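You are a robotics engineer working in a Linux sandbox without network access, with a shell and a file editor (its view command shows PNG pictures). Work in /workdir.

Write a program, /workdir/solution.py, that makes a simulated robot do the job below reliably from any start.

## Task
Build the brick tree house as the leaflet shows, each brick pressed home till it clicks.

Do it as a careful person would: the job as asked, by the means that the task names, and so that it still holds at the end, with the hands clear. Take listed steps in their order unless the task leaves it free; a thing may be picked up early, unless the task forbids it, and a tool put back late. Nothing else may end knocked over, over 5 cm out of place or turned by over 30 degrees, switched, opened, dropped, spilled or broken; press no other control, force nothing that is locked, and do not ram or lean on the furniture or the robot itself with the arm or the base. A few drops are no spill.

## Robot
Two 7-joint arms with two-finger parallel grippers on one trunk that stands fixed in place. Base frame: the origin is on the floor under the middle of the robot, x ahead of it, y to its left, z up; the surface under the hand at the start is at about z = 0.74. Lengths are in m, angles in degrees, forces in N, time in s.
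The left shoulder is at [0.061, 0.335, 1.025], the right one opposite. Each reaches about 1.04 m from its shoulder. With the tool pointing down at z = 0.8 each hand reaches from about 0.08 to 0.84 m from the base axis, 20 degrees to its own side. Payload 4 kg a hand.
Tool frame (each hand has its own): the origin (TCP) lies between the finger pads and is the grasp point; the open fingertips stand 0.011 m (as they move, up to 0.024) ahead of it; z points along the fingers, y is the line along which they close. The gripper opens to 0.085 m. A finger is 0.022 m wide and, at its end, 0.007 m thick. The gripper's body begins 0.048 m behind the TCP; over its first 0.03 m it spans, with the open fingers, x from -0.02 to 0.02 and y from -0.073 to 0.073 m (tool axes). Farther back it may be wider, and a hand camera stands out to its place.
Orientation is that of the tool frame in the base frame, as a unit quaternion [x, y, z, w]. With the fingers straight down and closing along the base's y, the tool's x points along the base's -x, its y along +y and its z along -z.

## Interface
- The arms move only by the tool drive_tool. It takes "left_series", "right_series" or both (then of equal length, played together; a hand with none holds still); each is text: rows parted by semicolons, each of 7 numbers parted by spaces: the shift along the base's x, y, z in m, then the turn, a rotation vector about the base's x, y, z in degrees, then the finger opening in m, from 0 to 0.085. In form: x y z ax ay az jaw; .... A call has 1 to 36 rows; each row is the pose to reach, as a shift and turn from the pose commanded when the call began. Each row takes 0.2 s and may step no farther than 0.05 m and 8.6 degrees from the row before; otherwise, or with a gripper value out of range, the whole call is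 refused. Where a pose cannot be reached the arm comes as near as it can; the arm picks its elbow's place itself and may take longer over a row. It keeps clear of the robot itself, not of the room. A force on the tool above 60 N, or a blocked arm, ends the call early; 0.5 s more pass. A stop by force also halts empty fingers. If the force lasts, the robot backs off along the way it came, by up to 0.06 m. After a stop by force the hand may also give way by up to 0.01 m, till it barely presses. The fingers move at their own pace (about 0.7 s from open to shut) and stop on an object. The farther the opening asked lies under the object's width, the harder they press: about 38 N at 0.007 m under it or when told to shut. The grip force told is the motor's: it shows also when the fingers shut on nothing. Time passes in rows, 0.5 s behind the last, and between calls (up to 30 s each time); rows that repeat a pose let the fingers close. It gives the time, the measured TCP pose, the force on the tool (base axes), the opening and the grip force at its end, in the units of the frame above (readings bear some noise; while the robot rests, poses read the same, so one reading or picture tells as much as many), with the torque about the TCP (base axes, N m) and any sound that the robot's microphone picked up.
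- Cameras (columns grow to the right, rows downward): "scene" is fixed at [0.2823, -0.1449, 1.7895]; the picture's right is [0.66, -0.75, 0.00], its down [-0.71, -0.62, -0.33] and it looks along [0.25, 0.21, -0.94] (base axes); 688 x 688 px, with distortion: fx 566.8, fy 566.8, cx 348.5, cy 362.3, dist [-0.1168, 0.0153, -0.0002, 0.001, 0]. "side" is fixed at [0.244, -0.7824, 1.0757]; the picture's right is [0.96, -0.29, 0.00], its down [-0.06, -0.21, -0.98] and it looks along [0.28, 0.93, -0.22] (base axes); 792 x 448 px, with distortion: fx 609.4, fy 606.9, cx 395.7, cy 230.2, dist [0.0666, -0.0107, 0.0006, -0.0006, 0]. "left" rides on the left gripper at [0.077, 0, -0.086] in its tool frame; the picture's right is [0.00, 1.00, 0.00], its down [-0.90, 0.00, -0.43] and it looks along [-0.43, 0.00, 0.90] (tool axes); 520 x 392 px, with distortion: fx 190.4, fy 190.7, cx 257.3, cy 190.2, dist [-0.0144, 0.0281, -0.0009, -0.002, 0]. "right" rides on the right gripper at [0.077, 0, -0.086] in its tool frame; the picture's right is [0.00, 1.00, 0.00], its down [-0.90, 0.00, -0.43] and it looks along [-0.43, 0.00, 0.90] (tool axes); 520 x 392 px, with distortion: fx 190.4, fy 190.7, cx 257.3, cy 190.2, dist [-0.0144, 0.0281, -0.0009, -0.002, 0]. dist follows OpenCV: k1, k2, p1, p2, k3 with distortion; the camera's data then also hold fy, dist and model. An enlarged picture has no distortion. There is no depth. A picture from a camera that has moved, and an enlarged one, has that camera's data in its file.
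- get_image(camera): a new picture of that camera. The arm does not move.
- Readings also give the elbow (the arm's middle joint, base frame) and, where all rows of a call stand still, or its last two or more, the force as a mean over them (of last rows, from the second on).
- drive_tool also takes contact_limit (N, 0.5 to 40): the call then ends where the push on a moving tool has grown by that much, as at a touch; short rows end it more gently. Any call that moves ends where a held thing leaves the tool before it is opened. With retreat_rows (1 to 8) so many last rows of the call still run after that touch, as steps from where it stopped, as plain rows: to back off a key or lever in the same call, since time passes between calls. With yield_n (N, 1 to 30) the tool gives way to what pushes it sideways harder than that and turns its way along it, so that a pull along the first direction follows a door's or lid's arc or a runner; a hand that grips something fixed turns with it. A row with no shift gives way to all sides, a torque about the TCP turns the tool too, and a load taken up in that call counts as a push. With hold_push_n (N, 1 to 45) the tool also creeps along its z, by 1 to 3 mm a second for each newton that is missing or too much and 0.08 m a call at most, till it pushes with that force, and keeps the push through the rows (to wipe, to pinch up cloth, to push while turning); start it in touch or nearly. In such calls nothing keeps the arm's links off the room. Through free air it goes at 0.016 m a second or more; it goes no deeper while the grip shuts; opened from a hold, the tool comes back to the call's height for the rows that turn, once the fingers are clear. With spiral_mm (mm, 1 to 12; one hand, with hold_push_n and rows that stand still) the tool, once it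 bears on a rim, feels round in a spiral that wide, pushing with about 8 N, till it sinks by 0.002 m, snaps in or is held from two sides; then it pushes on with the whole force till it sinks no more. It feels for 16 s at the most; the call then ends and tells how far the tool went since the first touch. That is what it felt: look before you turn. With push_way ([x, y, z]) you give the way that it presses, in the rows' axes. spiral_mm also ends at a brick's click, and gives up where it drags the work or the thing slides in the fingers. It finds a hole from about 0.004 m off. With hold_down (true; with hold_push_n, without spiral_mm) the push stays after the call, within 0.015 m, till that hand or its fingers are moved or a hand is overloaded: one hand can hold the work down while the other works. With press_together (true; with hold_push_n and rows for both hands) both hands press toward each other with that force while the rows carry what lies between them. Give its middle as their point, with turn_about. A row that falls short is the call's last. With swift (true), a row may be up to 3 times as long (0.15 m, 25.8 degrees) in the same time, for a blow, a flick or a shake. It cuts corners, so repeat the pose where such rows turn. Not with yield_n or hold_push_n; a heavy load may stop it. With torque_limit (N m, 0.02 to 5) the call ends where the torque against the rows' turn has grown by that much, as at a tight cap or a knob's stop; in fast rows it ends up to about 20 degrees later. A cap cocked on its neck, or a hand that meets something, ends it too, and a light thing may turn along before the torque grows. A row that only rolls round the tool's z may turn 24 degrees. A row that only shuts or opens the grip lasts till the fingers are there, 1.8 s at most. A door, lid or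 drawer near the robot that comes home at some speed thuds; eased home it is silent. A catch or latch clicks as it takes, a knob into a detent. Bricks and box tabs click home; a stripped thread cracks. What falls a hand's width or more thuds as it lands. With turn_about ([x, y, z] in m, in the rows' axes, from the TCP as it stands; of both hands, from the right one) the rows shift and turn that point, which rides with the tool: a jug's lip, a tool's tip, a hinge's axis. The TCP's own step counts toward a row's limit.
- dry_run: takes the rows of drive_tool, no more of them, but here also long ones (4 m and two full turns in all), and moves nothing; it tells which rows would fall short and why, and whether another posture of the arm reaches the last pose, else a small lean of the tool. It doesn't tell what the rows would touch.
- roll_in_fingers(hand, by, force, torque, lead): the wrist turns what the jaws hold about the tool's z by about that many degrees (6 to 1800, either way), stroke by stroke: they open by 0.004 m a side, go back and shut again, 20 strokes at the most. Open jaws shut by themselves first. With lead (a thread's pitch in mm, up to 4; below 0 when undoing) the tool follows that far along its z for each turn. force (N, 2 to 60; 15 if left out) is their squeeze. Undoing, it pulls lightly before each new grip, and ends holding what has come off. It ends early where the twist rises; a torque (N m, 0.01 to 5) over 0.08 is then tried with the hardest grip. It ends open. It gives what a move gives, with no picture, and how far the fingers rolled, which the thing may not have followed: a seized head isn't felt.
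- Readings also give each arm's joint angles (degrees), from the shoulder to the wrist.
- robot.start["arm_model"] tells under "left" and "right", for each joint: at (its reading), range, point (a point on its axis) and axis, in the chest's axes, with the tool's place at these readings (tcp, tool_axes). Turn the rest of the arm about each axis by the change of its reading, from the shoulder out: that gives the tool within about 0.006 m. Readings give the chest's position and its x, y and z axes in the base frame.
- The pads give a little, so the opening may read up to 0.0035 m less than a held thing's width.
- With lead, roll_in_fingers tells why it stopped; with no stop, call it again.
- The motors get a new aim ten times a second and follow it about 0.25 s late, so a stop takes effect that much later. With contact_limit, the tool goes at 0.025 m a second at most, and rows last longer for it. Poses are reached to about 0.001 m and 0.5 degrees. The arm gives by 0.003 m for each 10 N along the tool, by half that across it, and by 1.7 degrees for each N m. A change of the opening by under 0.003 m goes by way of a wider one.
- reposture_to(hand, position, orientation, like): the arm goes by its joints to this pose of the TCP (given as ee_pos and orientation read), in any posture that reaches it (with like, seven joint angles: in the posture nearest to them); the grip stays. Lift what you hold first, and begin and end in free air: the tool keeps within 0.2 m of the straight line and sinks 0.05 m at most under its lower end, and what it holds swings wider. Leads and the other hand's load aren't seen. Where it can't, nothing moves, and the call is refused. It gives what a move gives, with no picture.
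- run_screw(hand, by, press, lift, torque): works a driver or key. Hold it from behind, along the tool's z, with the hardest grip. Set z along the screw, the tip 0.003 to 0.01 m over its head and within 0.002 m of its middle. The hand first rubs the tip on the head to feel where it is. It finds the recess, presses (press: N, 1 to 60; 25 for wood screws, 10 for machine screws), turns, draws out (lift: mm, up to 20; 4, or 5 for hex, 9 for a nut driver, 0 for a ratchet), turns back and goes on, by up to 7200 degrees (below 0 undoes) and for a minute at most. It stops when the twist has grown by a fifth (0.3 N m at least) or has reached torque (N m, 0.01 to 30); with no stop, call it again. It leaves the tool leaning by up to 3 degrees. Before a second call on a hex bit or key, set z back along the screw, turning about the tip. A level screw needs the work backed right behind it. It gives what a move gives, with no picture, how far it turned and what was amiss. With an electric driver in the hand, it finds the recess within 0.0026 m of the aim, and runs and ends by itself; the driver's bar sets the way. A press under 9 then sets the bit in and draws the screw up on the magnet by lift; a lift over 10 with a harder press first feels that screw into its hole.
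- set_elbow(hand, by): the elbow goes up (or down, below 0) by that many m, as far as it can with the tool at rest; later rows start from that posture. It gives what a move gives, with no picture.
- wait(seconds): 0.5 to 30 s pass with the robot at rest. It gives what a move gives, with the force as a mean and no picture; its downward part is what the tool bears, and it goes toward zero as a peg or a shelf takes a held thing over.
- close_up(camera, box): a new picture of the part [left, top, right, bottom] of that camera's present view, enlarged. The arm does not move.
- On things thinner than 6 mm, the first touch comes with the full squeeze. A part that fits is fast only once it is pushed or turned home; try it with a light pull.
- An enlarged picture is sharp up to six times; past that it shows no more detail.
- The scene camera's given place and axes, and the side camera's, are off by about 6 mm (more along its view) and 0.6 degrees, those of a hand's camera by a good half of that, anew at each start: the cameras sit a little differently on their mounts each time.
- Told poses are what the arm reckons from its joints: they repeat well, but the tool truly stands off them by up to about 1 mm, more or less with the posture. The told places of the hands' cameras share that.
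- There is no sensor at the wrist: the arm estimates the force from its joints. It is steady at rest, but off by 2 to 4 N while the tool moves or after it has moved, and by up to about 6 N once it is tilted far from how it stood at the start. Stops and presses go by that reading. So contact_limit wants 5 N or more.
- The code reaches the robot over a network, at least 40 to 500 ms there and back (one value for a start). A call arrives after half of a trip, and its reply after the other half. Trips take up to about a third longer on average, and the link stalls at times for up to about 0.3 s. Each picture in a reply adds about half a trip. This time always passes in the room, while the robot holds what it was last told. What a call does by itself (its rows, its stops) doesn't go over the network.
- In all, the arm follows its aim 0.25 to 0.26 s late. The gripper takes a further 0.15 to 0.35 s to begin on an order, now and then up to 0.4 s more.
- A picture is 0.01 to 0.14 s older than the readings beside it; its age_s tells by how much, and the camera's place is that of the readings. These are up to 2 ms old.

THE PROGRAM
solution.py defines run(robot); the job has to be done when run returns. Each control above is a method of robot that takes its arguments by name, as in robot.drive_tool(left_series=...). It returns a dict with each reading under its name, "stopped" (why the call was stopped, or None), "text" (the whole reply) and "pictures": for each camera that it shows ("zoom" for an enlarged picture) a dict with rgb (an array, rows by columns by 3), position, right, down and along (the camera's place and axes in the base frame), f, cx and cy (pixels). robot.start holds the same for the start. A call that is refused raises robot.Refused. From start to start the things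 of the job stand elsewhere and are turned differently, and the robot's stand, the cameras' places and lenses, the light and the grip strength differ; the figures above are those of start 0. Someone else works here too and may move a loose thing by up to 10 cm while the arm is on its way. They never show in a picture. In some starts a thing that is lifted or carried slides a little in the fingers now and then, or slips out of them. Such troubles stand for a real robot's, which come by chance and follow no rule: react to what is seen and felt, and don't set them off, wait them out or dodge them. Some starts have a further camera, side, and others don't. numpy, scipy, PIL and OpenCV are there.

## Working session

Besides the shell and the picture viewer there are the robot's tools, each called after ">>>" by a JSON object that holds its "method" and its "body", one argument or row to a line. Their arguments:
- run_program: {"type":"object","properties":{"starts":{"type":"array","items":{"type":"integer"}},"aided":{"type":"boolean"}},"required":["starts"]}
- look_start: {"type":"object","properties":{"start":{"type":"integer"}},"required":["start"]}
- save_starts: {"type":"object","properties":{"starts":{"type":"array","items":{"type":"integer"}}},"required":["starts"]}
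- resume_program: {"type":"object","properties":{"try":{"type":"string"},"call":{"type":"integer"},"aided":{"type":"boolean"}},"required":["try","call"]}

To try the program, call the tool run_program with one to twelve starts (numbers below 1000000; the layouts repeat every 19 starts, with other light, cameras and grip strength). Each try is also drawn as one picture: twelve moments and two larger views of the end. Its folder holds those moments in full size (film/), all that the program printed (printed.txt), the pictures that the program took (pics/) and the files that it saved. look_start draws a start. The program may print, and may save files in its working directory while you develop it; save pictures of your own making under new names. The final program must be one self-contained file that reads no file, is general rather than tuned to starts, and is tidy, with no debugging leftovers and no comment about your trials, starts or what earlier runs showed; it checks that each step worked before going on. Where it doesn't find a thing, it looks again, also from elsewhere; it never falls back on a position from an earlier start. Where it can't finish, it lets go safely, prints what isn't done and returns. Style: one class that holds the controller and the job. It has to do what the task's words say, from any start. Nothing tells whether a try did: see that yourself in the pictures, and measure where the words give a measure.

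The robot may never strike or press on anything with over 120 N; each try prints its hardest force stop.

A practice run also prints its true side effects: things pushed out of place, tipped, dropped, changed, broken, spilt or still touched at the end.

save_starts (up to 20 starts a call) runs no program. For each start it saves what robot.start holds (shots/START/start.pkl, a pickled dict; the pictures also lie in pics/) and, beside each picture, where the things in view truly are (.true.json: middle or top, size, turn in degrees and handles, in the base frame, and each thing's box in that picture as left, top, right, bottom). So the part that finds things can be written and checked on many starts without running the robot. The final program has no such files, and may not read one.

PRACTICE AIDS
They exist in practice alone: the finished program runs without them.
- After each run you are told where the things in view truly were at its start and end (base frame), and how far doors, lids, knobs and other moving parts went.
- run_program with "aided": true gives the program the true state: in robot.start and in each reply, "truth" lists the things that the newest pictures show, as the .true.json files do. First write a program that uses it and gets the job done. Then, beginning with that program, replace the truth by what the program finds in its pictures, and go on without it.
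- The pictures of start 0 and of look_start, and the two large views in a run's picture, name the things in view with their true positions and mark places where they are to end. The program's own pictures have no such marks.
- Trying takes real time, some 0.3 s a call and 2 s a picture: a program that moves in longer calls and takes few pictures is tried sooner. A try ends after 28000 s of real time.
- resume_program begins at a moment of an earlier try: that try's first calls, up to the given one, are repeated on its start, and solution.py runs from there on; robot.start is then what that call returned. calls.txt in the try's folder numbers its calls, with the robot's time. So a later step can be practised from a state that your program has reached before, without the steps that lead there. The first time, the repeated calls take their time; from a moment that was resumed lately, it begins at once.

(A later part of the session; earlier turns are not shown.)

```bash
cd /workdir/runs; f() { grep -v "held scores\|plate fit\|drive press\|drive tamp\|drive engage\|press seat" $1/trace.txt | awk -v a=$2 -v b=$3 '$1>=a && $1<=b' | sed 's/ T \[[^]]*\]//' | cut -c1-${4:-150}; }; f 036_start125265 140 1000 | grep -v " pic \|fresh:  |" | head -90; sed -n 168,284p ../w/p3_find.py
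```

```text
  141 c70   plate base plate@[580 -33 756] tilt1 yaw14 m0.60
  148 c73      fresh: brown 2x2@[524 195 761] tilt0 yaw85 m0.78 | missing 0
  148 c73   TAKE brown 2x2@[524 195 761] tilt0 yaw85 m0.78 left lean 0 gripcost 0.0 cost 0.3 open 0.048 SEAT 0
  161 c81      GAUGE align 0 off(tool xy) 0.85 -0.35 beside 1.26 above 30.47 30.70 turn [-0.5  0.3  0.4]
  164 c83   !! DROP 0 brown 2x2 [-0.1 -0.5] 12.710885590167157
  169 c86      drive  left to [532.8 -46.1 791.8] err [ 0.4 -0.7  8.4] 0.3deg F [-1.2, 1.2, 2.5] w 0.0315 J  stopped in row 2 (left hand): the force o
  176 c92      GAUGE align 0 off(tool xy) -0.39 -0.36 beside 0.50 above 21.21 21.78 turn [-0.4 -1.6 -0.6]
  181 c95      GAUGE engage 0 off(tool xy) 0.40 0.69 beside 0.87 above 4.22 4.34 turn [-0.3  0.1  0.3]
  186 c98      GAUGE engage 0 off(tool xy) -0.34 0.05 beside 0.38 above 3.20 3.32 turn [ 0.4  0.1 -0.2]
  193 c102    PRESSED 0 sunk True F 18 grip 17.8 clicked
  198 c107    PROUD 0 -0.17 scores ['0.67', '0.67'] clicks 1 real 305 cpu 33
  202 c110     fresh: brown 2x2@[688 329 761] tilt0 yaw60 m0.80 | missing 0
  202 c110  TAKE brown 2x2@[688 329 761] tilt0 yaw60 m0.80 left lean 0 gripcost 0.0 cost 0.2 open 0.048 SEAT 1
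  214 c118     GAUGE align 1 off(tool xy) -0.08 -0.80 beside 0.83 above 31.25 31.30 turn [-0.1 -0.1  0.4]
  218 c120  !! DROP 1 brown 2x2 [ 0.8 -0.6] 20.028213557422287
  223 c123     drive  left to [628.1 -23.4 791.3] err [-0.5 -0.  17. ] 0.5deg F [-0.9, 0.4, 3.2] w 0.0235 J  stopped in row 3 (left hand): the force o
  224 c124  !! drive RuntimeError('the brown 2x2 is not between the fingers')
  224 c124    FREE brown 2x2 0.0235 [627.8 -23.5 808.4] None None
  231 c129     fresh: red 2x2@[471  48 756] tilt20 yaw40 m0.74; brown 2x2@[531  64 761] tilt0 yaw27 m0.72; brown 2x2@[628 -24 774] tilt0 yaw13 m0.60 |
  244 c134     fresh: brown 2x2@[630 -22 772] tilt0 yaw13 m0.79 | missing 0
  244 c134    !! SETTLE in place
  247 c137    PROUD 1 4.47 scores ['0.77', '0.77'] clicks 1 real 364 cpu 38
  247 c137    !! TAMP 1
  268 c150    PRESSED 1 sunk False F 44 grip 18.1 !! NO CLICK
  272 c154    PROUD 1 4.45 scores ['0.77', '0.77'] clicks 1 real 408 cpu 39
  272 c154    !! TAMP 1
  293 c167    PRESSED 1 sunk False F 44 grip 17.6 !! NO CLICK
  297 c171    PROUD 1 4.56 scores ['0.78', '0.78'] clicks 1 real 454 cpu 39
  297 c171  !! settle RuntimeError("the brown 2x2 doesn't stand in its place")
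  297 c171    FREE None 0.0853 [643.2 -16.7 827. ] None None
  310 c178     fresh: brown 2x2@[628 -23 771] tilt0 yaw14 m0.72 | missing 0
  310 c178  TAKE brown 2x2@[628 -23 771] tilt0 yaw14 m0.72 left lean 0 gripcost 0.0 cost 1.0 open 0.048 SEAT 1
  317 c182    !! PRY
  319 c183    !! pried [-0.4, 1.2, 2.2] None None
  325 c187     GAUGE align 1 off(tool xy) 3.67 3.24 beside 5.19 above 31.01 31.68 turn [-1.5  0.8  0.1]
  328 c190     GAUGE align 1 off(tool xy) -0.22 0.37 beside 0.53 above 29.61 29.90 turn [-1.  -0.  -0.5]
  333 c193     GAUGE engage 1 off(tool xy) -0.40 -0.07 beside 0.40 above 3.25 3.58 turn [-0.2 -1.   0.2]
  350 c203    PRESSED 1 sunk True F 44 grip 18.7 !! NO CLICK
  355 c208    PROUD 1 0.16 scores ['0.71', '0.71'] clicks 1 real 564 cpu 43
  355 c208    !! TAMP 1
  374 c217    PRESSED 1 sunk True F 9 grip 18.2 clicked
  377 c221    PROUD 1 0.37 scores ['0.71', '0.71'] clicks 2 real 590 cpu 43
  381 c224     fresh: brown 2x2@[ 663 -312  761] tilt0 yaw50 m0.86 | missing 0
  381 c224  TAKE brown 2x2@[ 663 -312  761] tilt0 yaw50 m0.86 right lean 0 gripcost 0.0 cost 0.2 open 0.048 SEAT 2
  394 c232     GAUGE align 2 off(tool xy) -0.67 -1.97 beside 2.04 above 30.15 30.41 turn [-0.3 -0.7  0.1]
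  398 c234  !! DROP 2 brown 2x2 [1.  0.7] 16.7503205802643
  402 c237     drive  right to [541.  -44.2 811. ] err [-0.5  1.2 10.4] 0.5deg F [0.3, 1.7, 0.1] w 0.0256 J  stopped in row 3 (right hand): the force 
  403 c238  !! drive RuntimeError('the brown 2x2 is not between the fingers')
  403 c238    FREE brown 2x2 0.0256 [540.6 -43.  821.8] None None
  410 c243     fresh: blue slope@[ 463 -115  755] tilt22 yaw-114 m0.77; red 2x2@[471  51 756] tilt18 yaw39 m0.73; brown 2x2@[531  65 761] tilt0 yaw26 
  444 c255     fresh: brown 2x2@[539 -43 789] tilt0 yaw11 m0.81 | missing 0
  444 c255    !! SETTLE in place
  448 c258    PROUD 2 1.47 scores ['0.76', '0.77'] clicks 2 real 699 cpu 56
  448 c258    !! TAMP 2
  468 c268    PRESSED 2 sunk True F 14 grip 16.6 clicked
  471 c272    PROUD 2 0.59 scores ['0.69', '0.69'] clicks 3 real 742 cpu 56
  476 c275     fresh: brown 2x2@[531  64 761] tilt0 yaw27 m0.82 | missing 0
  476 c275  TAKE brown 2x2@[531  64 761] tilt0 yaw27 m0.82 right lean 0 gripcost 0.0 cost 0.2 open 0.048 SEAT 3
  488 c283     GAUGE align 3 off(tool xy) 1.36 0.47 beside 1.30 above 30.41 30.76 turn [-1.1  0.1 -0. ]
  491 c285  !! DROP 3 brown 2x2 [-0.8  0.6] 18.724038707282265
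  496 c288     drive  right to [631.5 -21.4 811. ] err [-0.1  0.1 15.4] 0.6deg F [0.7, 1.5, 1.2] w 0.0229 J  stopped in row 3 (right hand): the force 
  497 c289  !! drive RuntimeError('the brown 2x2 is not between the fingers')
  497 c289    FREE brown 2x2 0.0229 [631.5 -21.2 826.4] None None
  504 c294     fresh: red 2x2@[470  51 756] tilt19 yaw39 m0.77 | missing 1
  522 c301     fresh: red 2x2@[471  49 756] tilt19 yaw39 m0.80 | missing 1
  528 c303     drive search_model left to [586.8 -32.9 889. ] err [-1.9 -0.6 -0.7] 0.3deg F [-1.6, -0.3, 0.7] w 0.0853 J   []
  540 c308     fresh: brown 2x2@[631 -21 791] tilt0 yaw13 m0.76 | missing 0
  540 c308    !! SETTLE in place
  554 c317    PROUD 3 3.74 scores ['0.42', '0.73'] clicks 3 real 832 cpu 71
  554 c317    !! TAMP 3
  582 c332    PRESSED 3 sunk False F 41 grip 17.2 !! NO CLICK
  591 c339    PROUD 3 3.85 scores ['0.70', '0.70'] clicks 3 real 888 cpu 72
  591 c339    !! TAMP 3
  612 c352    PRESSED 3 sunk False F 44 grip 12.2 !! NO CLICK
  635 c364    PROUD 3 !! None scores ['0.70', '0.70'] clicks 3 real 956 cpu 74
  635 c364  !! settle RuntimeError("the brown 2x2 doesn't stand in its place")
  635 c364    FREE None 0.0848 [616.3 -21.  845.6] None None
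  648 c371     fresh: brown 2x2@[631 -21 791] tilt0 yaw13 m0.77 | missing 0
  648 c371  TAKE brown 2x2@[631 -21 791] tilt0 yaw13 m0.77 left lean 0 gripcost 0.0 cost 0.6 open 0.048 SEAT 3
  655 c375    !! PRY
  656 c376    !! pried [-0.5, 0.8, -0.6] None None
  662 c380     GAUGE align 3 off(tool xy) 0.79 -0.41 beside 1.20 above 30.72 30.84 turn [0.3 0.1 0.5]
  668 c383     GAUGE engage 3 off(tool xy) 0.12 -0.03 beside 0.17 above 3.58 3.69 turn [-0.  -0.4  0. ]
  676 c388    PRESSED 3 sunk True F 18 grip 18.3 clicked
  681 c393    PROUD 3 0.08 scores ['0.66', '0.67'] clicks 4 real 1019 cpu 76
  692 c398     fresh: orange 2x8@[805 -67 754] tilt0 yaw17 m0.87 | missing 0
  692 c398  TAKE orange 2x8@[805 -67 754] tilt0 yaw17 m0.87 right lean 15 gripcost 0.3 cost 2.1 open 0.048 SEAT 4
  704 c406     GAUGE align 4 off(tool xy) 0.14 -0.39 beside 0.52 above 29.29 32.03 turn [-0.1 -1.4  0.1]
  708 c408  !! DROP 4 orange 2x8 [-1.1 -0.8] 12.957991602276481
  713 c411     drive  right to [579.8 -33.5 825.5] err [-0.2 -0.2  7.5] 0.4deg F [1.2, 1.7, -0.7] w 0.0252 J  stopped in row 2 (right hand): the force

def sighting(view, kind, frame, blockers, search=0.003, play=(8, 8, 8)):
    """Fit a loose part from a rough pose. Its merit is 0 where it can't be that part."""
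    solid = shape(kind)
    found = fit(view, [(kind, np.eye(4))], frame, (0.008, 0.008, 0.008, *play), COARSE, blockers, search)
    outline = apply(found.pose, solid.outline)
    inside = paint(view, outline)
    around = paint(view, outline, 0.005) & ~inside
    shown = {colour: mask[inside].sum() for colour, mask in view.masks.items()}
    spill = view.masks[solid.colour][around & ~view.model].sum() / max(around.sum(), 1)
    possible = (TABLE - 0.014 < outline[:, 2].min() < BOARD + 0.16
                and shown[solid.colour] > max(0.25 * (inside & ~view.hidden).sum(), 0.7 * max(shown.values())))
    usual = 1.0 if found.pose[2, 2] > 0.8 else 0.93
    return SimpleNamespace(kind=kind, pose=found.pose, merit=found.score * (1 - 0.7 * spill) * possible * usual,
                           seen=share_seen(view, kind, found.pose, blockers), mask=inside)


def polished(view, part, blockers):
    """A weak fit may have caught the wrong edges: tip it every way and fit again while that helps."""
    for _ in range(6):
        if part.merit > 0.66 or part.seen < 0.9 or part.kind == "base plate":
            break
        middle = pose(shape(part.kind).centre)
        best = max((sighting(view, part.kind, part.pose @ middle @ pose(turn=turn) @ inverse(middle), blockers)
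                    for turn in 14 * np.r_[np.eye(3), -np.eye(3)]), key=lambda other: other.merit)
        if best.merit < part.merit + 0.02:
            break
        part = best
    return part


def levelled(view, part, blockers):
    """A tilt is hard to tell from straight above: take a part to lie flat unless that fits far worse."""
    middle = pose(shape(part.kind).centre)
    frame = part.pose @ middle
    upward = np.abs(frame[2, :3]).argmax() == np.arange(3)
    axis = frame[:3, :3] @ (upward * np.sign(frame[2, :3]))
    frame[:3, :3] = pose(turn=turn_between(axis, UP))[:3, :3] @ frame[:3, :3]
    flat = sighting(view, part.kind, frame @ inverse(middle), blockers, play=np.where(upward, 8, 0.02))
    if flat.merit < 0.74 * part.merit:
        return part
    flat.merit = max(flat.merit, part.merit)
    return flat


def recognise(view, known):
    """The loose parts in a picture other than the known ones, and all patches of colour."""
    found, patches = [], []
    covered = view.hidden | area_of(view, [part for part in known if part.kind != "base plate"])
    covered |= area_of(view, known) & view.masks["green"]
    for colour in COLOURS:
        tried = np.zeros_like(covered)
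        for _ in range(16):
            evidence = evidence_for(view, colour, covered)
            _, labels, stats, middles = cv2.connectedComponentsWithStats(((evidence > 0) & ~tried).astype(np.uint8))
            if len(stats) < 2 or stats[1:, cv2.CC_STAT_AREA].max() < 100:
                break
            largest = 1 + stats[1:, cv2.CC_STAT_AREA].argmax()
            patch, place = labels == largest, unproject(view, middles[largest], BOARD)
            area = patch.sum() / pixels_per_metre(view, place) ** 2
            patches.append(SimpleNamespace(colour=colour, area=area, place=place))
            guesses = [guess for kind in KINDS if KINDS[kind][0] == colour
                       and 0.15 < area / (4 * shape(kind).half[:2].prod()) < 6
                       and length(place - view.camera[:3, 3]) < 0.8
                       for guess in outline_guesses(view, kind, evidence, middles[largest])]
            least = max([0.25] + [value - 0.2 for value, _, _ in guesses])
            blockers = solids_of(known + found)
            parts = [sighting(view, kind, frame, blockers) for value, kind, frame in guesses if value > least]
            parts = sorted((part for part in parts if part.merit > 0.2), key=lambda part: -part.merit)
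            parts = [polished(view, part, blockers) for part in parts[:2 if parts and parts[0].merit < 0.66 else 1]]
            parts = [part for part in parts if part.merit > 0.3 and (part.mask & patch & ~covered).sum() > 80]
            if parts:
                best = max(parts, key=lambda part: part.merit)
                found.append(levelled(view, best, blockers))
                covered |= cv2.dilate((best.mask | found[-1].mask).astype(np.uint8), np.ones((5, 5))) > 0
            else:
                tried |= patch
    return found, patches


def fallen_onto(view, kind, plate, steps):
    """The best sighting of a part on the model's studs, where only edges other than the model's give it away."""
    solid, model = shape(kind), [placed(other, plate @ place) for other, place in assembly(steps)]
    blockers, guesses = solids_of(model), []
    coloured = cv2.blur(view.masks[solid.colour].astype(np.float32), (15, 15)) > 0.4
    known = seen_edges(view, assembly(steps), plate, body_only=True)
    known = KDTree(project(view, apply(plate, np.concatenate(
        [known.points + along * known.tangents for along in (-0.0007, 0, 0.0007)]))))

    def novelty(edges, frame):
        return float(np.mean(known.query(project(view, apply(frame, edges.points)))[0] > 2.5))

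    for stud, family in product(apply(plate, open_studs(steps)), resting_turns(kind)[:-1]):
        pixel, ranked = project(view, stud + solid.half[2] * UP), []
        for turn in family * bool(in_picture(view, pixel, 30) and coloured[int(pixel[1]), int(pixel[0])]):
            frame = shifted(turn, stud - apply(turn, solid.centre) * (1, 1, 0) - (lowest(kind, turn) - 0.003) * UP)
            edges = seen_edges(view, [(kind, np.eye(4))], frame, body_only=True)
            if len(edges.points) > 20:
                value, frame = best_shift(view, edges, frame, 0.009)
                ranked.append((value * min(novelty(edges, frame), 0.8), frame))
        guesses += sorted(ranked, key=lambda guess: -guess[0])[:2]
    found = [sighting(view, kind, frame, blockers) for _, frame in sorted(guesses, key=lambda guess: -guess[0])[:100]]
    found = [part for part in found if part.merit > 0.3 and part.seen > 0.8 and not sunk_into(part, model)
             and novelty(seen_edges(view, [(kind, np.eye(4))], part.pose, body_only=True), part.pose) > 0.6]
    return max(found, key=lambda part: part.merit, default=None)


def sunk_into(part, others):
    """Whether a part reaches deep into any of some others, which can't be."""
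    solid = shape(part.kind)
    core = apply(part.pose, solid.centre + np.concatenate([share * (solid.body - solid.centre) for share in (0.2, 0.6)]))
    return any(gap(shape(other.kind).box[None], other.pose, core) < -0.002 for other in others)


def lies_flat(part):
    return np.abs(part.pose[2, :3]).max() > np.cos(np.radians(1.5))
```

```bash
cd /workdir/w; ls; wc -l p*.py; cat mk.sh; cat ed.py
```

```text
a.txt
b.txt
bak
bak2
base.py
chk.py
collect.py
dev.py
e1.py
e10.py
e11.py
e12.py
e13.py
e14.py
e15.py
e2.py
e3.py
e4.py
e5.py
e6.py
e7.py
e8.py
e9.py
e_drop.py
e_drop2.py
e_fast.py
ed.py
ex.py
exp3.py
geo.pkl
leaf.py
leaf2.py
leaflet.png
m1.png
m2.png
m2.py
m3.png
m3.py
mk.sh
mk1.txt
mk2.txt
mock.py
mont.py
o1.txt
o2.txt
old_p2.py
old_p3.py
old_p4.py
p1_geometry.py
p2_fit.py
p3_find.py
p4_arm.py
p5_job.py
st1.py
sum.sh
t1.py
t10.py
t11.py
t12.py
t13.py
t2.py
t3.py
t4.py
t5.py
t6.py
t7.py
t8.py
t9.py
trace.py
v1.py
v2.py
v3.py
v4.py
v5.py
v6.py
v7.py
v8.py
  243 p1_geometry.py
  186 p2_fit.py
  293 p3_find.py
  177 p4_arm.py
  919 p5_job.py
 1818 total
#!/bin/bash
# mk.sh [extra dev files]: builds solution.py
cd /workdir/w; cat p1_geometry.py p2_fit.py p3_find.py p4_arm.py p5_job.py "$@" > ../solution.py; python3 -m pyflakes ../solution.py 2>/dev/null; python3 -c "import ast;ast.parse(open('../solution.py').read())"; wc -l ../solution.py
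def sub(f,a,b):
    s=open(f).read(); assert s.count(a)==1,(f,a[:60],s.count(a)); open(f,'w').write(s.replace(a,b))
def between(f,a,b,new):
    s=open(f).read(); assert s.count(a)==1,(f,a,s.count(a)); i=s.index(a); j=s.index(b,i+len(a)); open(f,'w').write(s[:i]+new+s[j:])
```

```bash
cd /workdir/w; cat p5_job.py
```

```text
# ---------------------------------------------------------------- the controller and the job

HOVER = 0.030
LEAD_IN = 0.0033  # a part that has found its studs rests so far above its place till it is pressed
MAX_TROUBLES = 8
PATIENCE = 3000  # s after which the job is given up
FULL_PRESS = 40
SWERVE = 0.22  # an arm that presses down gives way outward by this share of what it gives upward
SEARCH_SPOTS = [(0.57, 0.01), (0.74, 0.01), (0.74, -0.24), (0.57, -0.24),
                (0.57, 0.26), (0.74, 0.26), (0.74, 0.51), (0.57, 0.51)]


class TreeHouseBuilder:
    """Drives the arms, keeps a map of the parts and builds the leaflet's model part by part.

    A step that goes wrong raises RuntimeError; the job then frees the hand and looks again.
    """

    def __init__(self, robot):
        self.robot, self.readings = robot, robot.start
        self.lens = {hand: robot.start["pictures"][hand] for hand in SIDES}
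        self.mount = {hand: inverse(self.tool(hand)) @ camera_of(self.lens[hand]) for hand in SIDES}
        self.offset = {hand: np.zeros(3) for hand in SIDES}
        self.aim = {hand: self.tool(hand) for hand in SIDES}
        self.jaw = dict.fromkeys(SIDES, WIDE)
        self.hand = None
        self.goal = None
        self.avoid = []
        self.held = None
        self.board = None
        self.plate = None
        self.loose = []
        self.leads = []
        self.lane = np.zeros((0, 3))
        self.ready = False
        self.built = 0
        self.joints = 0
        self.joints_before = 0
        self.settle_tried = False
        self.overlooked = 0

    # ------------------------------------------------------------ moving

    def tool(self, hand):
        return pose(self.readings[f"{hand}_ee_pos"], Rotation.from_quat(self.readings[f"{hand}_orientation"]).as_matrix())

    def note(self, readings):
        """Keep the readings of a move, and count the joints: a click makes one, a pop undoes one."""
        self.readings, heard = readings, readings.get("heard", "")
        self.joints += heard.count("click") - heard.count("pop")

    def series(self, path):
        """Some poses of the working hand, as the argument of drive_tool or dry_run."""
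        aim, turn, rows = self.aim[self.hand], np.zeros(3), []
        for tool in path:
            short = turn_of(tool @ inverse(aim))
            ways = np.array([short, short - 360 * unit(short)])
            turn = ways[np.linalg.norm(ways - turn, axis=1).argmin()]
            rows.append((*(tool - aim)[:3, 3], *turn, self.jaw[self.hand]))
        return {f"{self.hand}_series": ";".join(" ".join(f"{value:.5f}" for value in row) for row in rows)}

    def drive(self, path, **options):
        """Send the working hand through some poses; gives the reason if it was stopped."""
        hand = self.hand
        for first in range(0, len(path), 22):
            rows = path[first:first + 22]
            self.note(self.robot.drive_tool(**self.series(rows), **options))
            stopped = self.readings["stopped"]
            self.aim[hand] = self.tool(hand) if stopped else rows[-1]
            if self.held and abs(self.readings[f"{hand}_grip_width"] - self.held.width) > 0.004:
                raise RuntimeError(f"the {self.held.kind} is not between the fingers")
            if stopped:
                return stopped
        return None

    def path_to(self, *goals, step=0.045):
        hand = self.hand
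        return path_through(hand, [self.aim[hand], *goals], step, np.array(self.readings[f"{hand}_elbow"]))

    def move(self, *goals, step=0.045, **options):
        """Go through free air, and make up for it where the tool ends up off the last goal."""
        self.goal = goals[-1]
        for _ in range(3):
            stopped = self.drive(self.path_to(*goals, step=step) + [goals[-1]], **options)
            if stopped and "left the tool" in stopped:
                continue
            if stopped:
                raise RuntimeError(f"the {self.hand} hand met something")
            distance, angle = apart(self.tool(self.hand), goals[-1])
            if distance < 0.002 and angle < 1.2:
                return
            self.aim[self.hand], goals = self.tool(self.hand), goals[-1:]
        raise RuntimeError(f"the {self.hand} hand falls short")

    def set_jaw(self, opening):
        self.jaw[self.hand] = min(opening, WIDE)
        self.drive([self.aim[self.hand]])

    def rise(self, height):
        self.move(drawn_in(self.hand, shifted(self.aim[self.hand], height * UP)), step=0.02)

    def room(self, tool, obstacles):
        """The least gap between the working hand with its load and the things round it."""
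        opening = self.held.width if self.held else self.jaw[self.hand]
        room, corners = gap(hand_boxes(opening), tool, obstacles), apply(tool, hand_corners(opening))
        if self.held:
            solid, frame = shape(self.held.kind), tool @ inverse(self.held.tool)
            room, corners = min(room, gap(solid.box[None], frame, obstacles)), np.r_[corners, apply(frame, solid.body)]
        if self.board is None:
            return room
        return min(room, corners[:, 2].min() - BOARD - 0.01, 0.03 - intrusion(self.board, corners))

    def route(self, goal):
        """The way up, across and down to a pose, as low as the things on the way allow."""
        ends, obstacles, routes = (self.aim[self.hand], goal), self.obstacles(), []
        funnels = [(end, self.room(end, obstacles)) for end in ends]

        def spare(tool):
            wanted = min(room + np.dot(apart(tool, end), (0.4, 0.0005)) for end, room in funnels)
            return self.room(tool, obstacles) - min(wanted, 0.022)

        for height in (0, *np.arange(BOARD + 0.08, BOARD + 0.27, 0.03)):
            goals = [drawn_in(self.hand, shifted(end, (height - end[2, 3]) * UP))
                     for end in ends if end[2, 3] < height] + [goal]
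            routes.append((min(spare(tool) for tool in self.path_to(*goals, step=0.02)), goals))
            if routes[-1][0] > -0.002:
                break
        return max(routes, key=lambda route: round(route[0], 3))[1]

    def arrives(self, goals):
        """Whether the arm, as it stands, would get to the last of some poses."""
        path = self.path_to(*goals)
        path = path[::-1][::1 + len(path) // 37][::-1]
        return f" {len(path)} (row" not in self.robot.dry_run(**self.series(path))["text"]

    def unwind(self):
        """Lift the hand and take the arm to its rest by its joints, out of whatever posture it is in."""
        hand, rest = self.hand, rest_pose(self.hand)
        self.drive(self.path_to(drawn_in(hand, shifted(self.aim[hand], (rest - self.aim[hand])[2, 3] * UP))))
        self.note(self.robot.reposture_to(hand=hand, position=rest[:3, 3].tolist(), like=REST_JOINTS,
                                          orientation=Rotation.from_matrix(rest[:3, :3]).as_quat().tolist()))
        self.aim[hand] = self.tool(hand)

    def travel(self, goal):
        """Go to a pose round the things in the way."""
        self.goal, goals = goal, self.route(goal)
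        if not self.arrives(goals):
            self.unwind()
            goals = self.route(goal)
            if not self.arrives(goals):
                raise RuntimeError(f"the {self.hand} hand wouldn't get there")
        self.move(*goals)

    def effort(self, hand, tool):
        """The cost of a tool pose: the arm's strain, and more where this step has been tried in vain."""
        return strain(hand, tool) + 2 * sum(side == hand and np.less(apart(tool, goal), (0.06, 25)).all()
                                            for side, goal in self.avoid)

    def park(self):
        """Take the working hand off to its own side."""
        if self.hand:
            self.travel(rest_pose(self.hand))
        self.hand = None

    def use(self, hand):
        if hand != self.hand:
            self.park()
            self.hand = hand

    # ------------------------------------------------------------ looking

    def structure(self):
        if self.plate is None:
            return []
        return [placed(kind, self.plate.pose @ place) for kind, place in assembly(self.built)]

    def in_hand(self):
        return [placed(self.held.kind, self.tool(self.hand) @ inverse(self.held.tool))] if self.held else []

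    def forget(self, part):
        self.loose = [other for other in self.loose if other is not part]

    def obstacles(self, but=None):
        return skin_of(self.structure() + [part for part in self.loose if part is not but])

    def picture(self, point, span):
        """An enlarged picture from the working hand that shows so many m round a point."""
        hand, lens = self.hand, self.lens[self.hand]
        local = apply(inverse(self.tool(hand) @ self.mount[hand]), point)
        size = np.array(lens["rgb"].shape[1::-1])
        half = size / 2 / np.clip(size[1] * local[2] / lens["f"] / span, 1.05, 6)
        middle = np.clip(lens["f"] * local[:2] / local[2] + (lens["cx"], lens["cy"]), half, size - half)
        reply = self.robot.close_up(camera=hand, box=np.r_[middle - half, middle + half].round(1).tolist())
        return make_view(reply["pictures"]["zoom"], self.offset[hand], self.tool(hand),
                         round(self.readings[f"{hand}_grip_width"], 3))

    def look_at(self, point, span, yaw=None, hand=None):
        """Bring a camera over a point, the higher the more it is to show, and take a picture."""
        point = np.asarray(point, float)
        nearest = min(SIDES, key=lambda side: range_of(side, point) - 0.06 * (side == self.hand))
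        self.use(self.hand if self.held else hand or nearest)
        if not self.held:
            self.jaw[self.hand] = WIDE
        yaw = posture(self.hand, self.aim[self.hand]).yaw if yaw is None else yaw
        obstacles = self.obstacles()
        for farther in (0, 0.04, 0.08):
            distance = span + farther
            for stance in stances(self.hand, point, yaw):
                tool = stance @ pose((0.06 - 0.3 * distance, 0, 0.086 - distance) if span < 0.2 else
                                     (-0.037, 0, 0.106 - distance))
                if self.effort(self.hand, tool) < 2 and self.room(tool, obstacles) > 0.02:
                    self.travel(tool)
                    return self.picture(point, span)
        raise RuntimeError("no camera gets near enough")

    def grounded(self, view, part):
        """Slide a part along the line of sight till it rests on the table or the board beneath it."""
        outline = apply(part.pose, shape(part.kind).outline)
        foot = centre_of(part) if lies_flat(part) else outline[outline[:, 2].argmin()]
        drop = outline[:, 2].min() - ground_under(self.board, foot)
        if abs(drop) < 0.011 and not (self.plate and part.kind != "base plate" and over(foot, self.plate, 0.004)):
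            ray = centre_of(part) - view.camera[:3, 3]
            part.pose = shifted(part.pose, -drop * ray / ray[2])
        return part

    def in_play(self, point):
        """Whether a part can lie there: on or near the board, but not on the leaflet that stands behind it."""
        x, y, _ = apply(inverse(self.board), point)
        return inside_board(self.board, point) > -0.12 and (y < -0.05 or x < BOARD_HALF[0] + 0.02)

    def absorb(self, view):
        """Bring the map of loose parts up to date with a picture; gives the parts seen whole in it."""
        structure, view.model = self.structure() + self.in_hand(), area_of(view, self.structure())
        blockers = solids_of(part for part in structure if part.kind != "base plate")
        found, patches = recognise(view, structure)
        for part in list(self.loose):
            others = blockers + solids_of(other for other in self.loose if other is not part)
            if share_seen(view, part.kind, part.pose, others) > 0.9:
                found.append(levelled(view, sighting(view, part.kind, part.pose, others, 0.006), others))
                part.merit -= 0.05
                if part.merit < 0.4 or share_coloured(view, part) < 0.4:
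                    self.forget(part)
        fresh = []
        for part in sorted(found, key=lambda part: -part.merit - (part.kind == "base plate")):
            rivals = fresh + [other for other in self.loose if other.kind != part.kind and other.merit > part.merit]
            afloat = lowest(part.kind, part.pose) > BOARD + 0.02
            if (part.merit > 0.5 + 0.12 * afloat and part.seen > 0.9 and self.in_play(centre_of(part))
                    and not any(same_place(part, other) for other in rivals)):
                fresh.append(self.grounded(view, part))
        self.loose = [part for part in self.loose if not any(same_place(part, other) for other in fresh)] + fresh
        for part in fresh:
            if part.kind == "base plate":
                self.forget(part)
                self.plate = self.plate or part
        if self.plate:
            self.loose = [part for part in self.loose if not over(centre_of(part), self.plate, 0.004)
                          or lowest(part.kind, part.pose) > centre_of(self.plate)[2]]
        self.leads += [patch for patch in patches if 0.0003 < patch.area < 0.03 and self.in_play(patch.place)]
        return [part for part in self.loose if any(part is other for other in fresh)]

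    def note_lost(self, kind, place):
        """Have the next search begin at the place where a part went missing."""
        self.leads.append(SimpleNamespace(colour=shape(kind).colour, area=np.inf, place=np.r_[place[:2], BOARD]))

    def missing(self):
        """The kinds of the parts still to be built in that the map doesn't hold."""
        wanted = Counter(kind for kind, *_ in LEAFLET[self.built:]) - Counter(part.kind for part in self.loose)
        return ["base plate"] * (self.plate is None) + list(wanted.elements())

    def survey(self):
        """Look over the whole work area, to find the board and the parts."""
        views = [self.look_at((*spot, BOARD), 0.32, 0, "left" if spot[1] > 0.1 else "right") for spot in SEARCH_SPOTS]
        strength, board = find_board(views)
        if strength < 30:
            raise RuntimeError("the building board is not in sight")
        self.board = board
        for view in views:
            self.absorb(view)

    def search_model(self, side):
        """Look at one side of the model for the missing parts, which may have fallen onto it."""
        across, top = side * self.plate.pose[:3, 1], skin_of(self.structure())[:, 2].max()
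        view = self.look_at((*self.plate.pose[:2, 3], (top + BOARD) / 2), 0.199,
                            np.degrees(np.arctan2(across[1], across[0])))
        self.absorb(view)
        for kind in set(self.missing()):
            part = fallen_onto(view, kind, self.fit_plate(view, self.plate.pose).pose, self.built)
            if part and part.merit > 0.5:
                self.loose.append(part)

    def take_stock(self):
        """Search while parts are missing: where one was lost or its colour seen, on the model, then all round."""
< truncated lines 295-635 >
..., (self.aim[hand] - tool)[:3, 3] * (1, 1, 0))
        self.avoid.append((hand, tool))
        self.rise(0.04)

    def fit_held(self, view):
        """Measure how the held part sits between the fingers; it may have slid or tipped there."""
        held, tool = self.held, self.tool(self.hand)
        axes = np.abs(held.tool[:3, :3])
        slack = (*axes @ (0.005, 0.002, 0.005), *axes @ (1, 8, 1))
        guesses = [(0, 0, 0.0), (0, 0, 0.003), (0.005, 0, 0.006), (-0.005, 0, 0.006), (0, 12, 0.007), (0, -12, 0.007)]
        best = max((fit(view, [(held.kind, np.eye(4))], tool @ pose((0, 0, slid), (0, pitch, 0)) @ inverse(held.tool),
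                        slack, COARSE + FINE[-2:] if search else FINE[1:], solids_of(self.structure()), search)
                    for slid, pitch, search in guesses),
                   key=lambda found: found.score - np.dot(apart(found.pose, tool @ inverse(held.tool)), (10, 0.01)))
        if best.score < 0.45:
            raise RuntimeError(f"the held {held.kind} can't be made out")
        held.tool = inverse(best.pose) @ tool
        return placed(held.kind, best.pose)

    def gauge(self):
        """Measure the held part and the model in one picture; None where the model can't be made out.

        Gives the move that takes the part into its place, and how far it is beside and above its studs.
        """
        view = self.picture(apply(self.tool(self.hand), (0.01, 0, 0.035)), 0.10 + shape(self.held.kind).half[0])
        held = self.fit_held(view)
        plate = self.fit_plate(view, self.plate.pose, [held])
        if min(plate.rim, plate.score) < 0.45:
            return None
        self.plate.pose = plate.pose
        way = min(homes(self.built, plate.pose), key=lambda home: apart(home, held.pose)[1]) @ inverse(held.pose)
        studs = apply(plate.pose, studs_under(self.built))
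        gaps = (apply(inverse(way), studs) - studs) @ plate.pose[:3, :3]
        return SimpleNamespace(way=way, beside=np.linalg.norm(gaps[:, :2], axis=1).max(), above=gaps[:, 2])

    def align(self):
        """Hover over the held part's place till it is measured from there; gives the aim that seats it."""
        for _ in range(6):
            seat = self.seat_for(self.hand, self.built, self.held, self.plate.pose)
            if not seat or gap(hand_boxes(self.held.width), seat.tool, skin_of(self.structure())) < 0.0003:
                raise RuntimeError(f"the {self.held.kind} has to be gripped anew")
            self.travel(shifted(seat.tool, HOVER * UP))
            before, found = self.plate.pose, self.gauge()
            if not found or apart(before, self.plate.pose)[0] > 0.006:
                self.find_plate()
            elif found.beside < 0.005 and length(turn_of(found.way)) < 3:
                return found.way @ self.aim[self.hand]
        raise RuntimeError(f"the {self.held.kind} can't be lined up")

    def bearing_down(self, seat, depth):
        """The aim that bears straight down on the studs, by so much past their tops."""
        outward = unit((seat[:3, 3] - shoulder(self.hand)) * (1, 1, 0))
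        return shifted(seat, (STUD_HEIGHT - depth) * UP - SWERVE * max(depth, 0) * outward)

    def engage(self, seat):
        """Rest the held part lightly on its studs and shift it till it is in line; gives its aim then, or None.

        It comes down a little to the side on which no part of its layer stands yet.
        """
        hand, aside = self.hand, 0.002 * self.plate.pose[:3, 0]
        if self.drive(self.path_to(shifted(seat, aside + 0.025 * UP), shifted(seat, aside + 0.008 * UP), step=0.005),
                      contact_limit=8):
            return None
        for tries_left in (3, 2, 1, 0):
            self.drive(self.path_to(self.bearing_down(seat, -0.002))
                       + [self.bearing_down(seat, depth) for depth in (-0.002, -0.001, 0, 0.001, 0.002, 0.003)])
            height, found = self.tool(hand)[2, 3], self.gauge()
            resting = height > self.aim[hand][2, 3] + 0.0007
            if not found or found.beside > 0.005 or length(turn_of(found.way)) > 5:
                return seat if resting and not found else None
            above = np.clip(found.above.mean(), LEAD_IN, STUD_HEIGHT if resting else 0.008)
            allowed = 0.002 if not tries_left else 0.001 if found.above.max() < LEAD_IN else 0.0006
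            if resting and found.beside < allowed:
                return pose((*seat[:2, 3], height - above), seat[:3, :3])
            self.drive([shifted(self.aim[hand], (height + 0.003 - self.aim[hand][2, 3]) * UP)])
            seat = found.way @ seat
            seat[2, 3] = height - above
        return None

    def press(self, seat, jammed=FULL_PRESS):
        """Bear down ever harder, with the tool kept level, till a click, a slip or full force; then ease off.

        Gives whether the part has sunk. One that hasn't by the force jammed is pressed no harder.
        """
        hand, joints, level, aim = self.hand, self.joints, self.tool(self.hand), seat
        for depth in np.arange(0.007, 0.05, 0.004):
            aim = pose(seat[:3, 3], (level @ inverse(self.tool(hand)) @ aim)[:3, :3])
            stopped = self.drive(self.path_to(self.bearing_down(aim, depth), step=0.002))
            sunk = (seat - self.tool(hand))[2, 3]
            enough = self.readings[f"{hand}_force"][2] > (FULL_PRESS if sunk > -0.002 else jammed)
            if stopped or enough or self.joints > joints or sunk > 0.004:
                break
        self.drive(self.path_to(shifted(seat, -(sunk + 0.002) * UP), step=0.008))
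        return sunk > -0.002 or self.joints > joints

    def tamp(self, step):
        """Press the part of a step home with the shut fingers of the nearer arm, which is the stiffer."""
        solid, obstacles = shape(LEAFLET[step][0]), self.obstacles()
        top = apply(self.plate.pose @ slot(step), (*solid.studs.mean(0) / 2, solid.height + STUD_HEIGHT))
        self.use(min(SIDES, key=lambda side: range_of(side, top)))
        for seat in map(on_tips, stances(self.hand, top, posture(self.hand, self.aim[self.hand]).yaw)):
            above = shifted(seat, 0.02 * UP)
            if strain(self.hand, above) < np.inf and gap(hand_boxes(0), shifted(seat, 0.006 * UP), obstacles) > 0.005:
                break
        else:
            raise RuntimeError(f"no hand gets at the {LEAFLET[step][0]}")
        self.set_jaw(0)
        self.travel(above)
        self.drive(self.path_to(self.bearing_down(seat, 0.002), step=0.003))
        self.press(seat)
        self.rise(0.035)

    def proud(self):
        """Look how far the part of the present step stands above its place; None where it isn't seen there."""
        kind, place = LEAFLET[self.built][0], slot(self.built)
        for turn in (0, 120, -120):
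            part = placed(kind, self.plate.pose @ place)
            self.loose.append(part)
            try:
                view = self.look_at(centre_of(part), 0.13 + shape(kind).half[0],
                                    posture(self.hand, self.aim[self.hand]).yaw + turn, self.hand)
                plate = self.fit_plate(view, self.plate.pose)
            finally:
                self.forget(part)
            home = plate.pose @ place
            found = max((fit(view, [(kind, np.eye(4))], shifted(home, height * UP), (0.004, 0.004, 0.004, 3, 3, 3),
                             COARSE[2:] + FINE[-2:], solids_of(self.structure())) for height in (0, 0.0035)),
                        key=lambda found: found.score)
            *beside, height = (inverse(home) @ found.pose)[:3, 3]
            if min(found.score, plate.score, plate.rim) > 0.45 and length(beside) < 0.002:
                self.plate.pose = plate.pose
                return height
        return None

    def seat(self):
        """Put the held part into the model. Once pressed it is never lifted, for the model would come along."""
        firm = 14 + 2.6 * len(studs_under(self.built))
        for _ in range(3):
            seat = self.engage(self.align())
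            if seat is not None or self.clicked():
                break
            self.rise(HOVER)
        else:
            raise RuntimeError(f"the {self.held.kind} doesn't find its studs")
        if not self.clicked() and not self.press(seat, firm):
            self.drive([self.aim[self.hand]] * 2, hold_push_n=firm, spiral_mm=2, push_way=[0, 0, -1])
            self.aim[self.hand] = self.tool(self.hand)
        self.release(self.held.width + 0.014)
        self.settle()

    def clicked(self):
        return self.joints > self.joints_before

    def settle(self):
        """See that the part at the present step's place has clicked and sits flush, and tamp it till it does."""
        kind, self.settle_tried = LEAFLET[self.built][0], True
        for tamps_left in (2, 1, 0):
            height, clicked = self.proud(), self.clicked()
            flush = height is not None and height < (0.0027 if clicked else 0.0018)
            if clicked and (flush or height is None) or not tamps_left and (clicked or flush):
                if not flush:
                    print(f"In doubt: the {kind} clicked but is not seen flush.")
                self.built, self.joints_before, self.settle_tried = self.built + 1, self.joints, False
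                return
            if height is None or not tamps_left:
                self.loose.append(placed(kind, shifted(self.plate.pose @ slot(self.built), STUD_HEIGHT * UP)))
                raise RuntimeError(f"the {kind} doesn't stand in its place")
            self.tamp(self.built)

    def free_hand(self):
        """Set down what the working hand holds, or note where it was lost, and lift the hand clear."""
        if self.held and self.readings[f"{self.hand}_grip_width"] > self.jaw[self.hand] + 0.003:
            self.held.width = self.readings[f"{self.hand}_grip_width"]
            self.rise(0.035)
            obstacles = self.obstacles()
            sites = self.free_sites(self.held.kind, self.aim[self.hand][:3, 3], self.hand, obstacles)
            for resting, _ in restings(self.held.kind):
                put = self.plan_putting(self.held.kind, self.hand, self.held, resting, sites, obstacles, False)
                if put:
                    return self.set_down(put)
        if self.held:
            self.note_lost(self.held.kind, self.aim[self.hand][:3, 3])
        return self.release(self.held.width + 0.016 if self.held else self.jaw[self.hand])

    # ------------------------------------------------------------ the job

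    def advance(self):
        """Do the next thing: clear the base plate's way, slide it, bring a part to hand or build it in."""
        self.take_stock()
        shift, kind = self.plate_shift(), LEAFLET[self.built][0]
        strays = [part for part in self.loose if over(centre_of(part), self.plate, 0.004)]
        self.lane = np.zeros((0, 3))
        if shift is not None:
            strays += self.in_lane(self.plate, shift)
            self.lane = np.concatenate([skin_of([self.plate]) + step for step in np.linspace(0, shift, 5)])
            if not strays:
                self.drag(self.plate, shift)
                return self.find_plate()
        parts = strays or [part for part in self.loose if part.kind == kind]
        planner = self.plan_using if shift is None and all(part.kind == kind for part in parts) else self.plan_clearing
        plans = [self.plan_seating(part) for part in parts if planner == self.plan_using]
        plans = list(filter(None, plans)) or list(islice(filter(None, map(planner, parts)), 1))
        plan = min(plans, key=lambda plan: plan.cost, default=None)
        part = plan.part if plan else parts[0]
        hand = plan.hand if plan else min(SIDES, key=lambda side: range_of(side, centre_of(part)))
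        part = self.inspect(part, hand, posture(hand, part.pose @ plan.grip.tool).yaw if plan else 0)
        if part and part.kind == kind and not self.settle_tried and any(
                np.less(apart(part.pose, home), (0.007, 6)).all() for home in homes(self.built, self.plate.pose)):
            self.forget(part)
            return self.settle()
        plan = part and planner(part)
        if plan:
            self.take(plan)
            return self.set_down(plan.put) if plan.put else self.seat()
        if part:
            self.drag(part, self.part_shift(part, hand))
        return None

    def persist(self, action, done):
        """Repeat an action till something is done; after a trouble, first free the hand."""
        troubles, shaken = 0, False
        for _ in range(30):
            try:
                if shaken and self.hand:
                    self.free_hand()
                shaken = False
                action()
            except (RuntimeError, self.robot.Refused) as trouble:
                print(f"Trying again: {trouble}.")
                self.avoid.append((self.hand, self.goal))
                troubles, shaken = troubles + 1, True
            if done() or troubles > MAX_TROUBLES or self.readings["clock"] > PATIENCE:
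                break
        self.avoid = []
        if not done():
            raise LookupError("the next step doesn't succeed")

    def prepare(self):
        if self.board is None:
            for hand in SIDES:
                self.use(hand)
                with suppress(self.robot.Refused):
                    self.unwind()
            self.survey()
        for hand in SIDES:
            if not self.offset[hand].any():
                self.calibrate(hand)
        self.take_stock()
        self.find_plate()
        self.ready = True

    def make_fast(self):
        """Press on the tops of the model while one of its joints has given no click or has popped open."""
        self.find_plate()
        for step in TOPS:
            if self.open_joints():
                self.tamp(step)
        if self.open_joints():
            raise LookupError("a joint gives no click")

    def open_joints(self):
        return max(self.built - self.joints, 0)

    def build(self):
        self.persist(self.prepare, lambda: self.ready)
        for step in range(len(LEAFLET)):
            self.persist(self.advance, lambda: self.built > step)
        if self.open_joints():
            self.persist(self.make_fast, lambda: not self.open_joints())

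    def run(self):
        try:
            self.build()
            print("The tree house is built, and every part has clicked home.")
        except Exception as trouble:
            left = ", ".join(kind for kind, *_ in LEAFLET[self.built:]) or "none"
            print(f"Stopped: {trouble}. Parts not built in: {left}. Parts not clicked home: {self.open_joints()}.")
            with suppress(RuntimeError, self.robot.Refused):
                self.free_hand()
        with suppress(RuntimeError, self.robot.Refused):
            self.park()


def run(robot):
    TreeHouseBuilder(robot).run()
```

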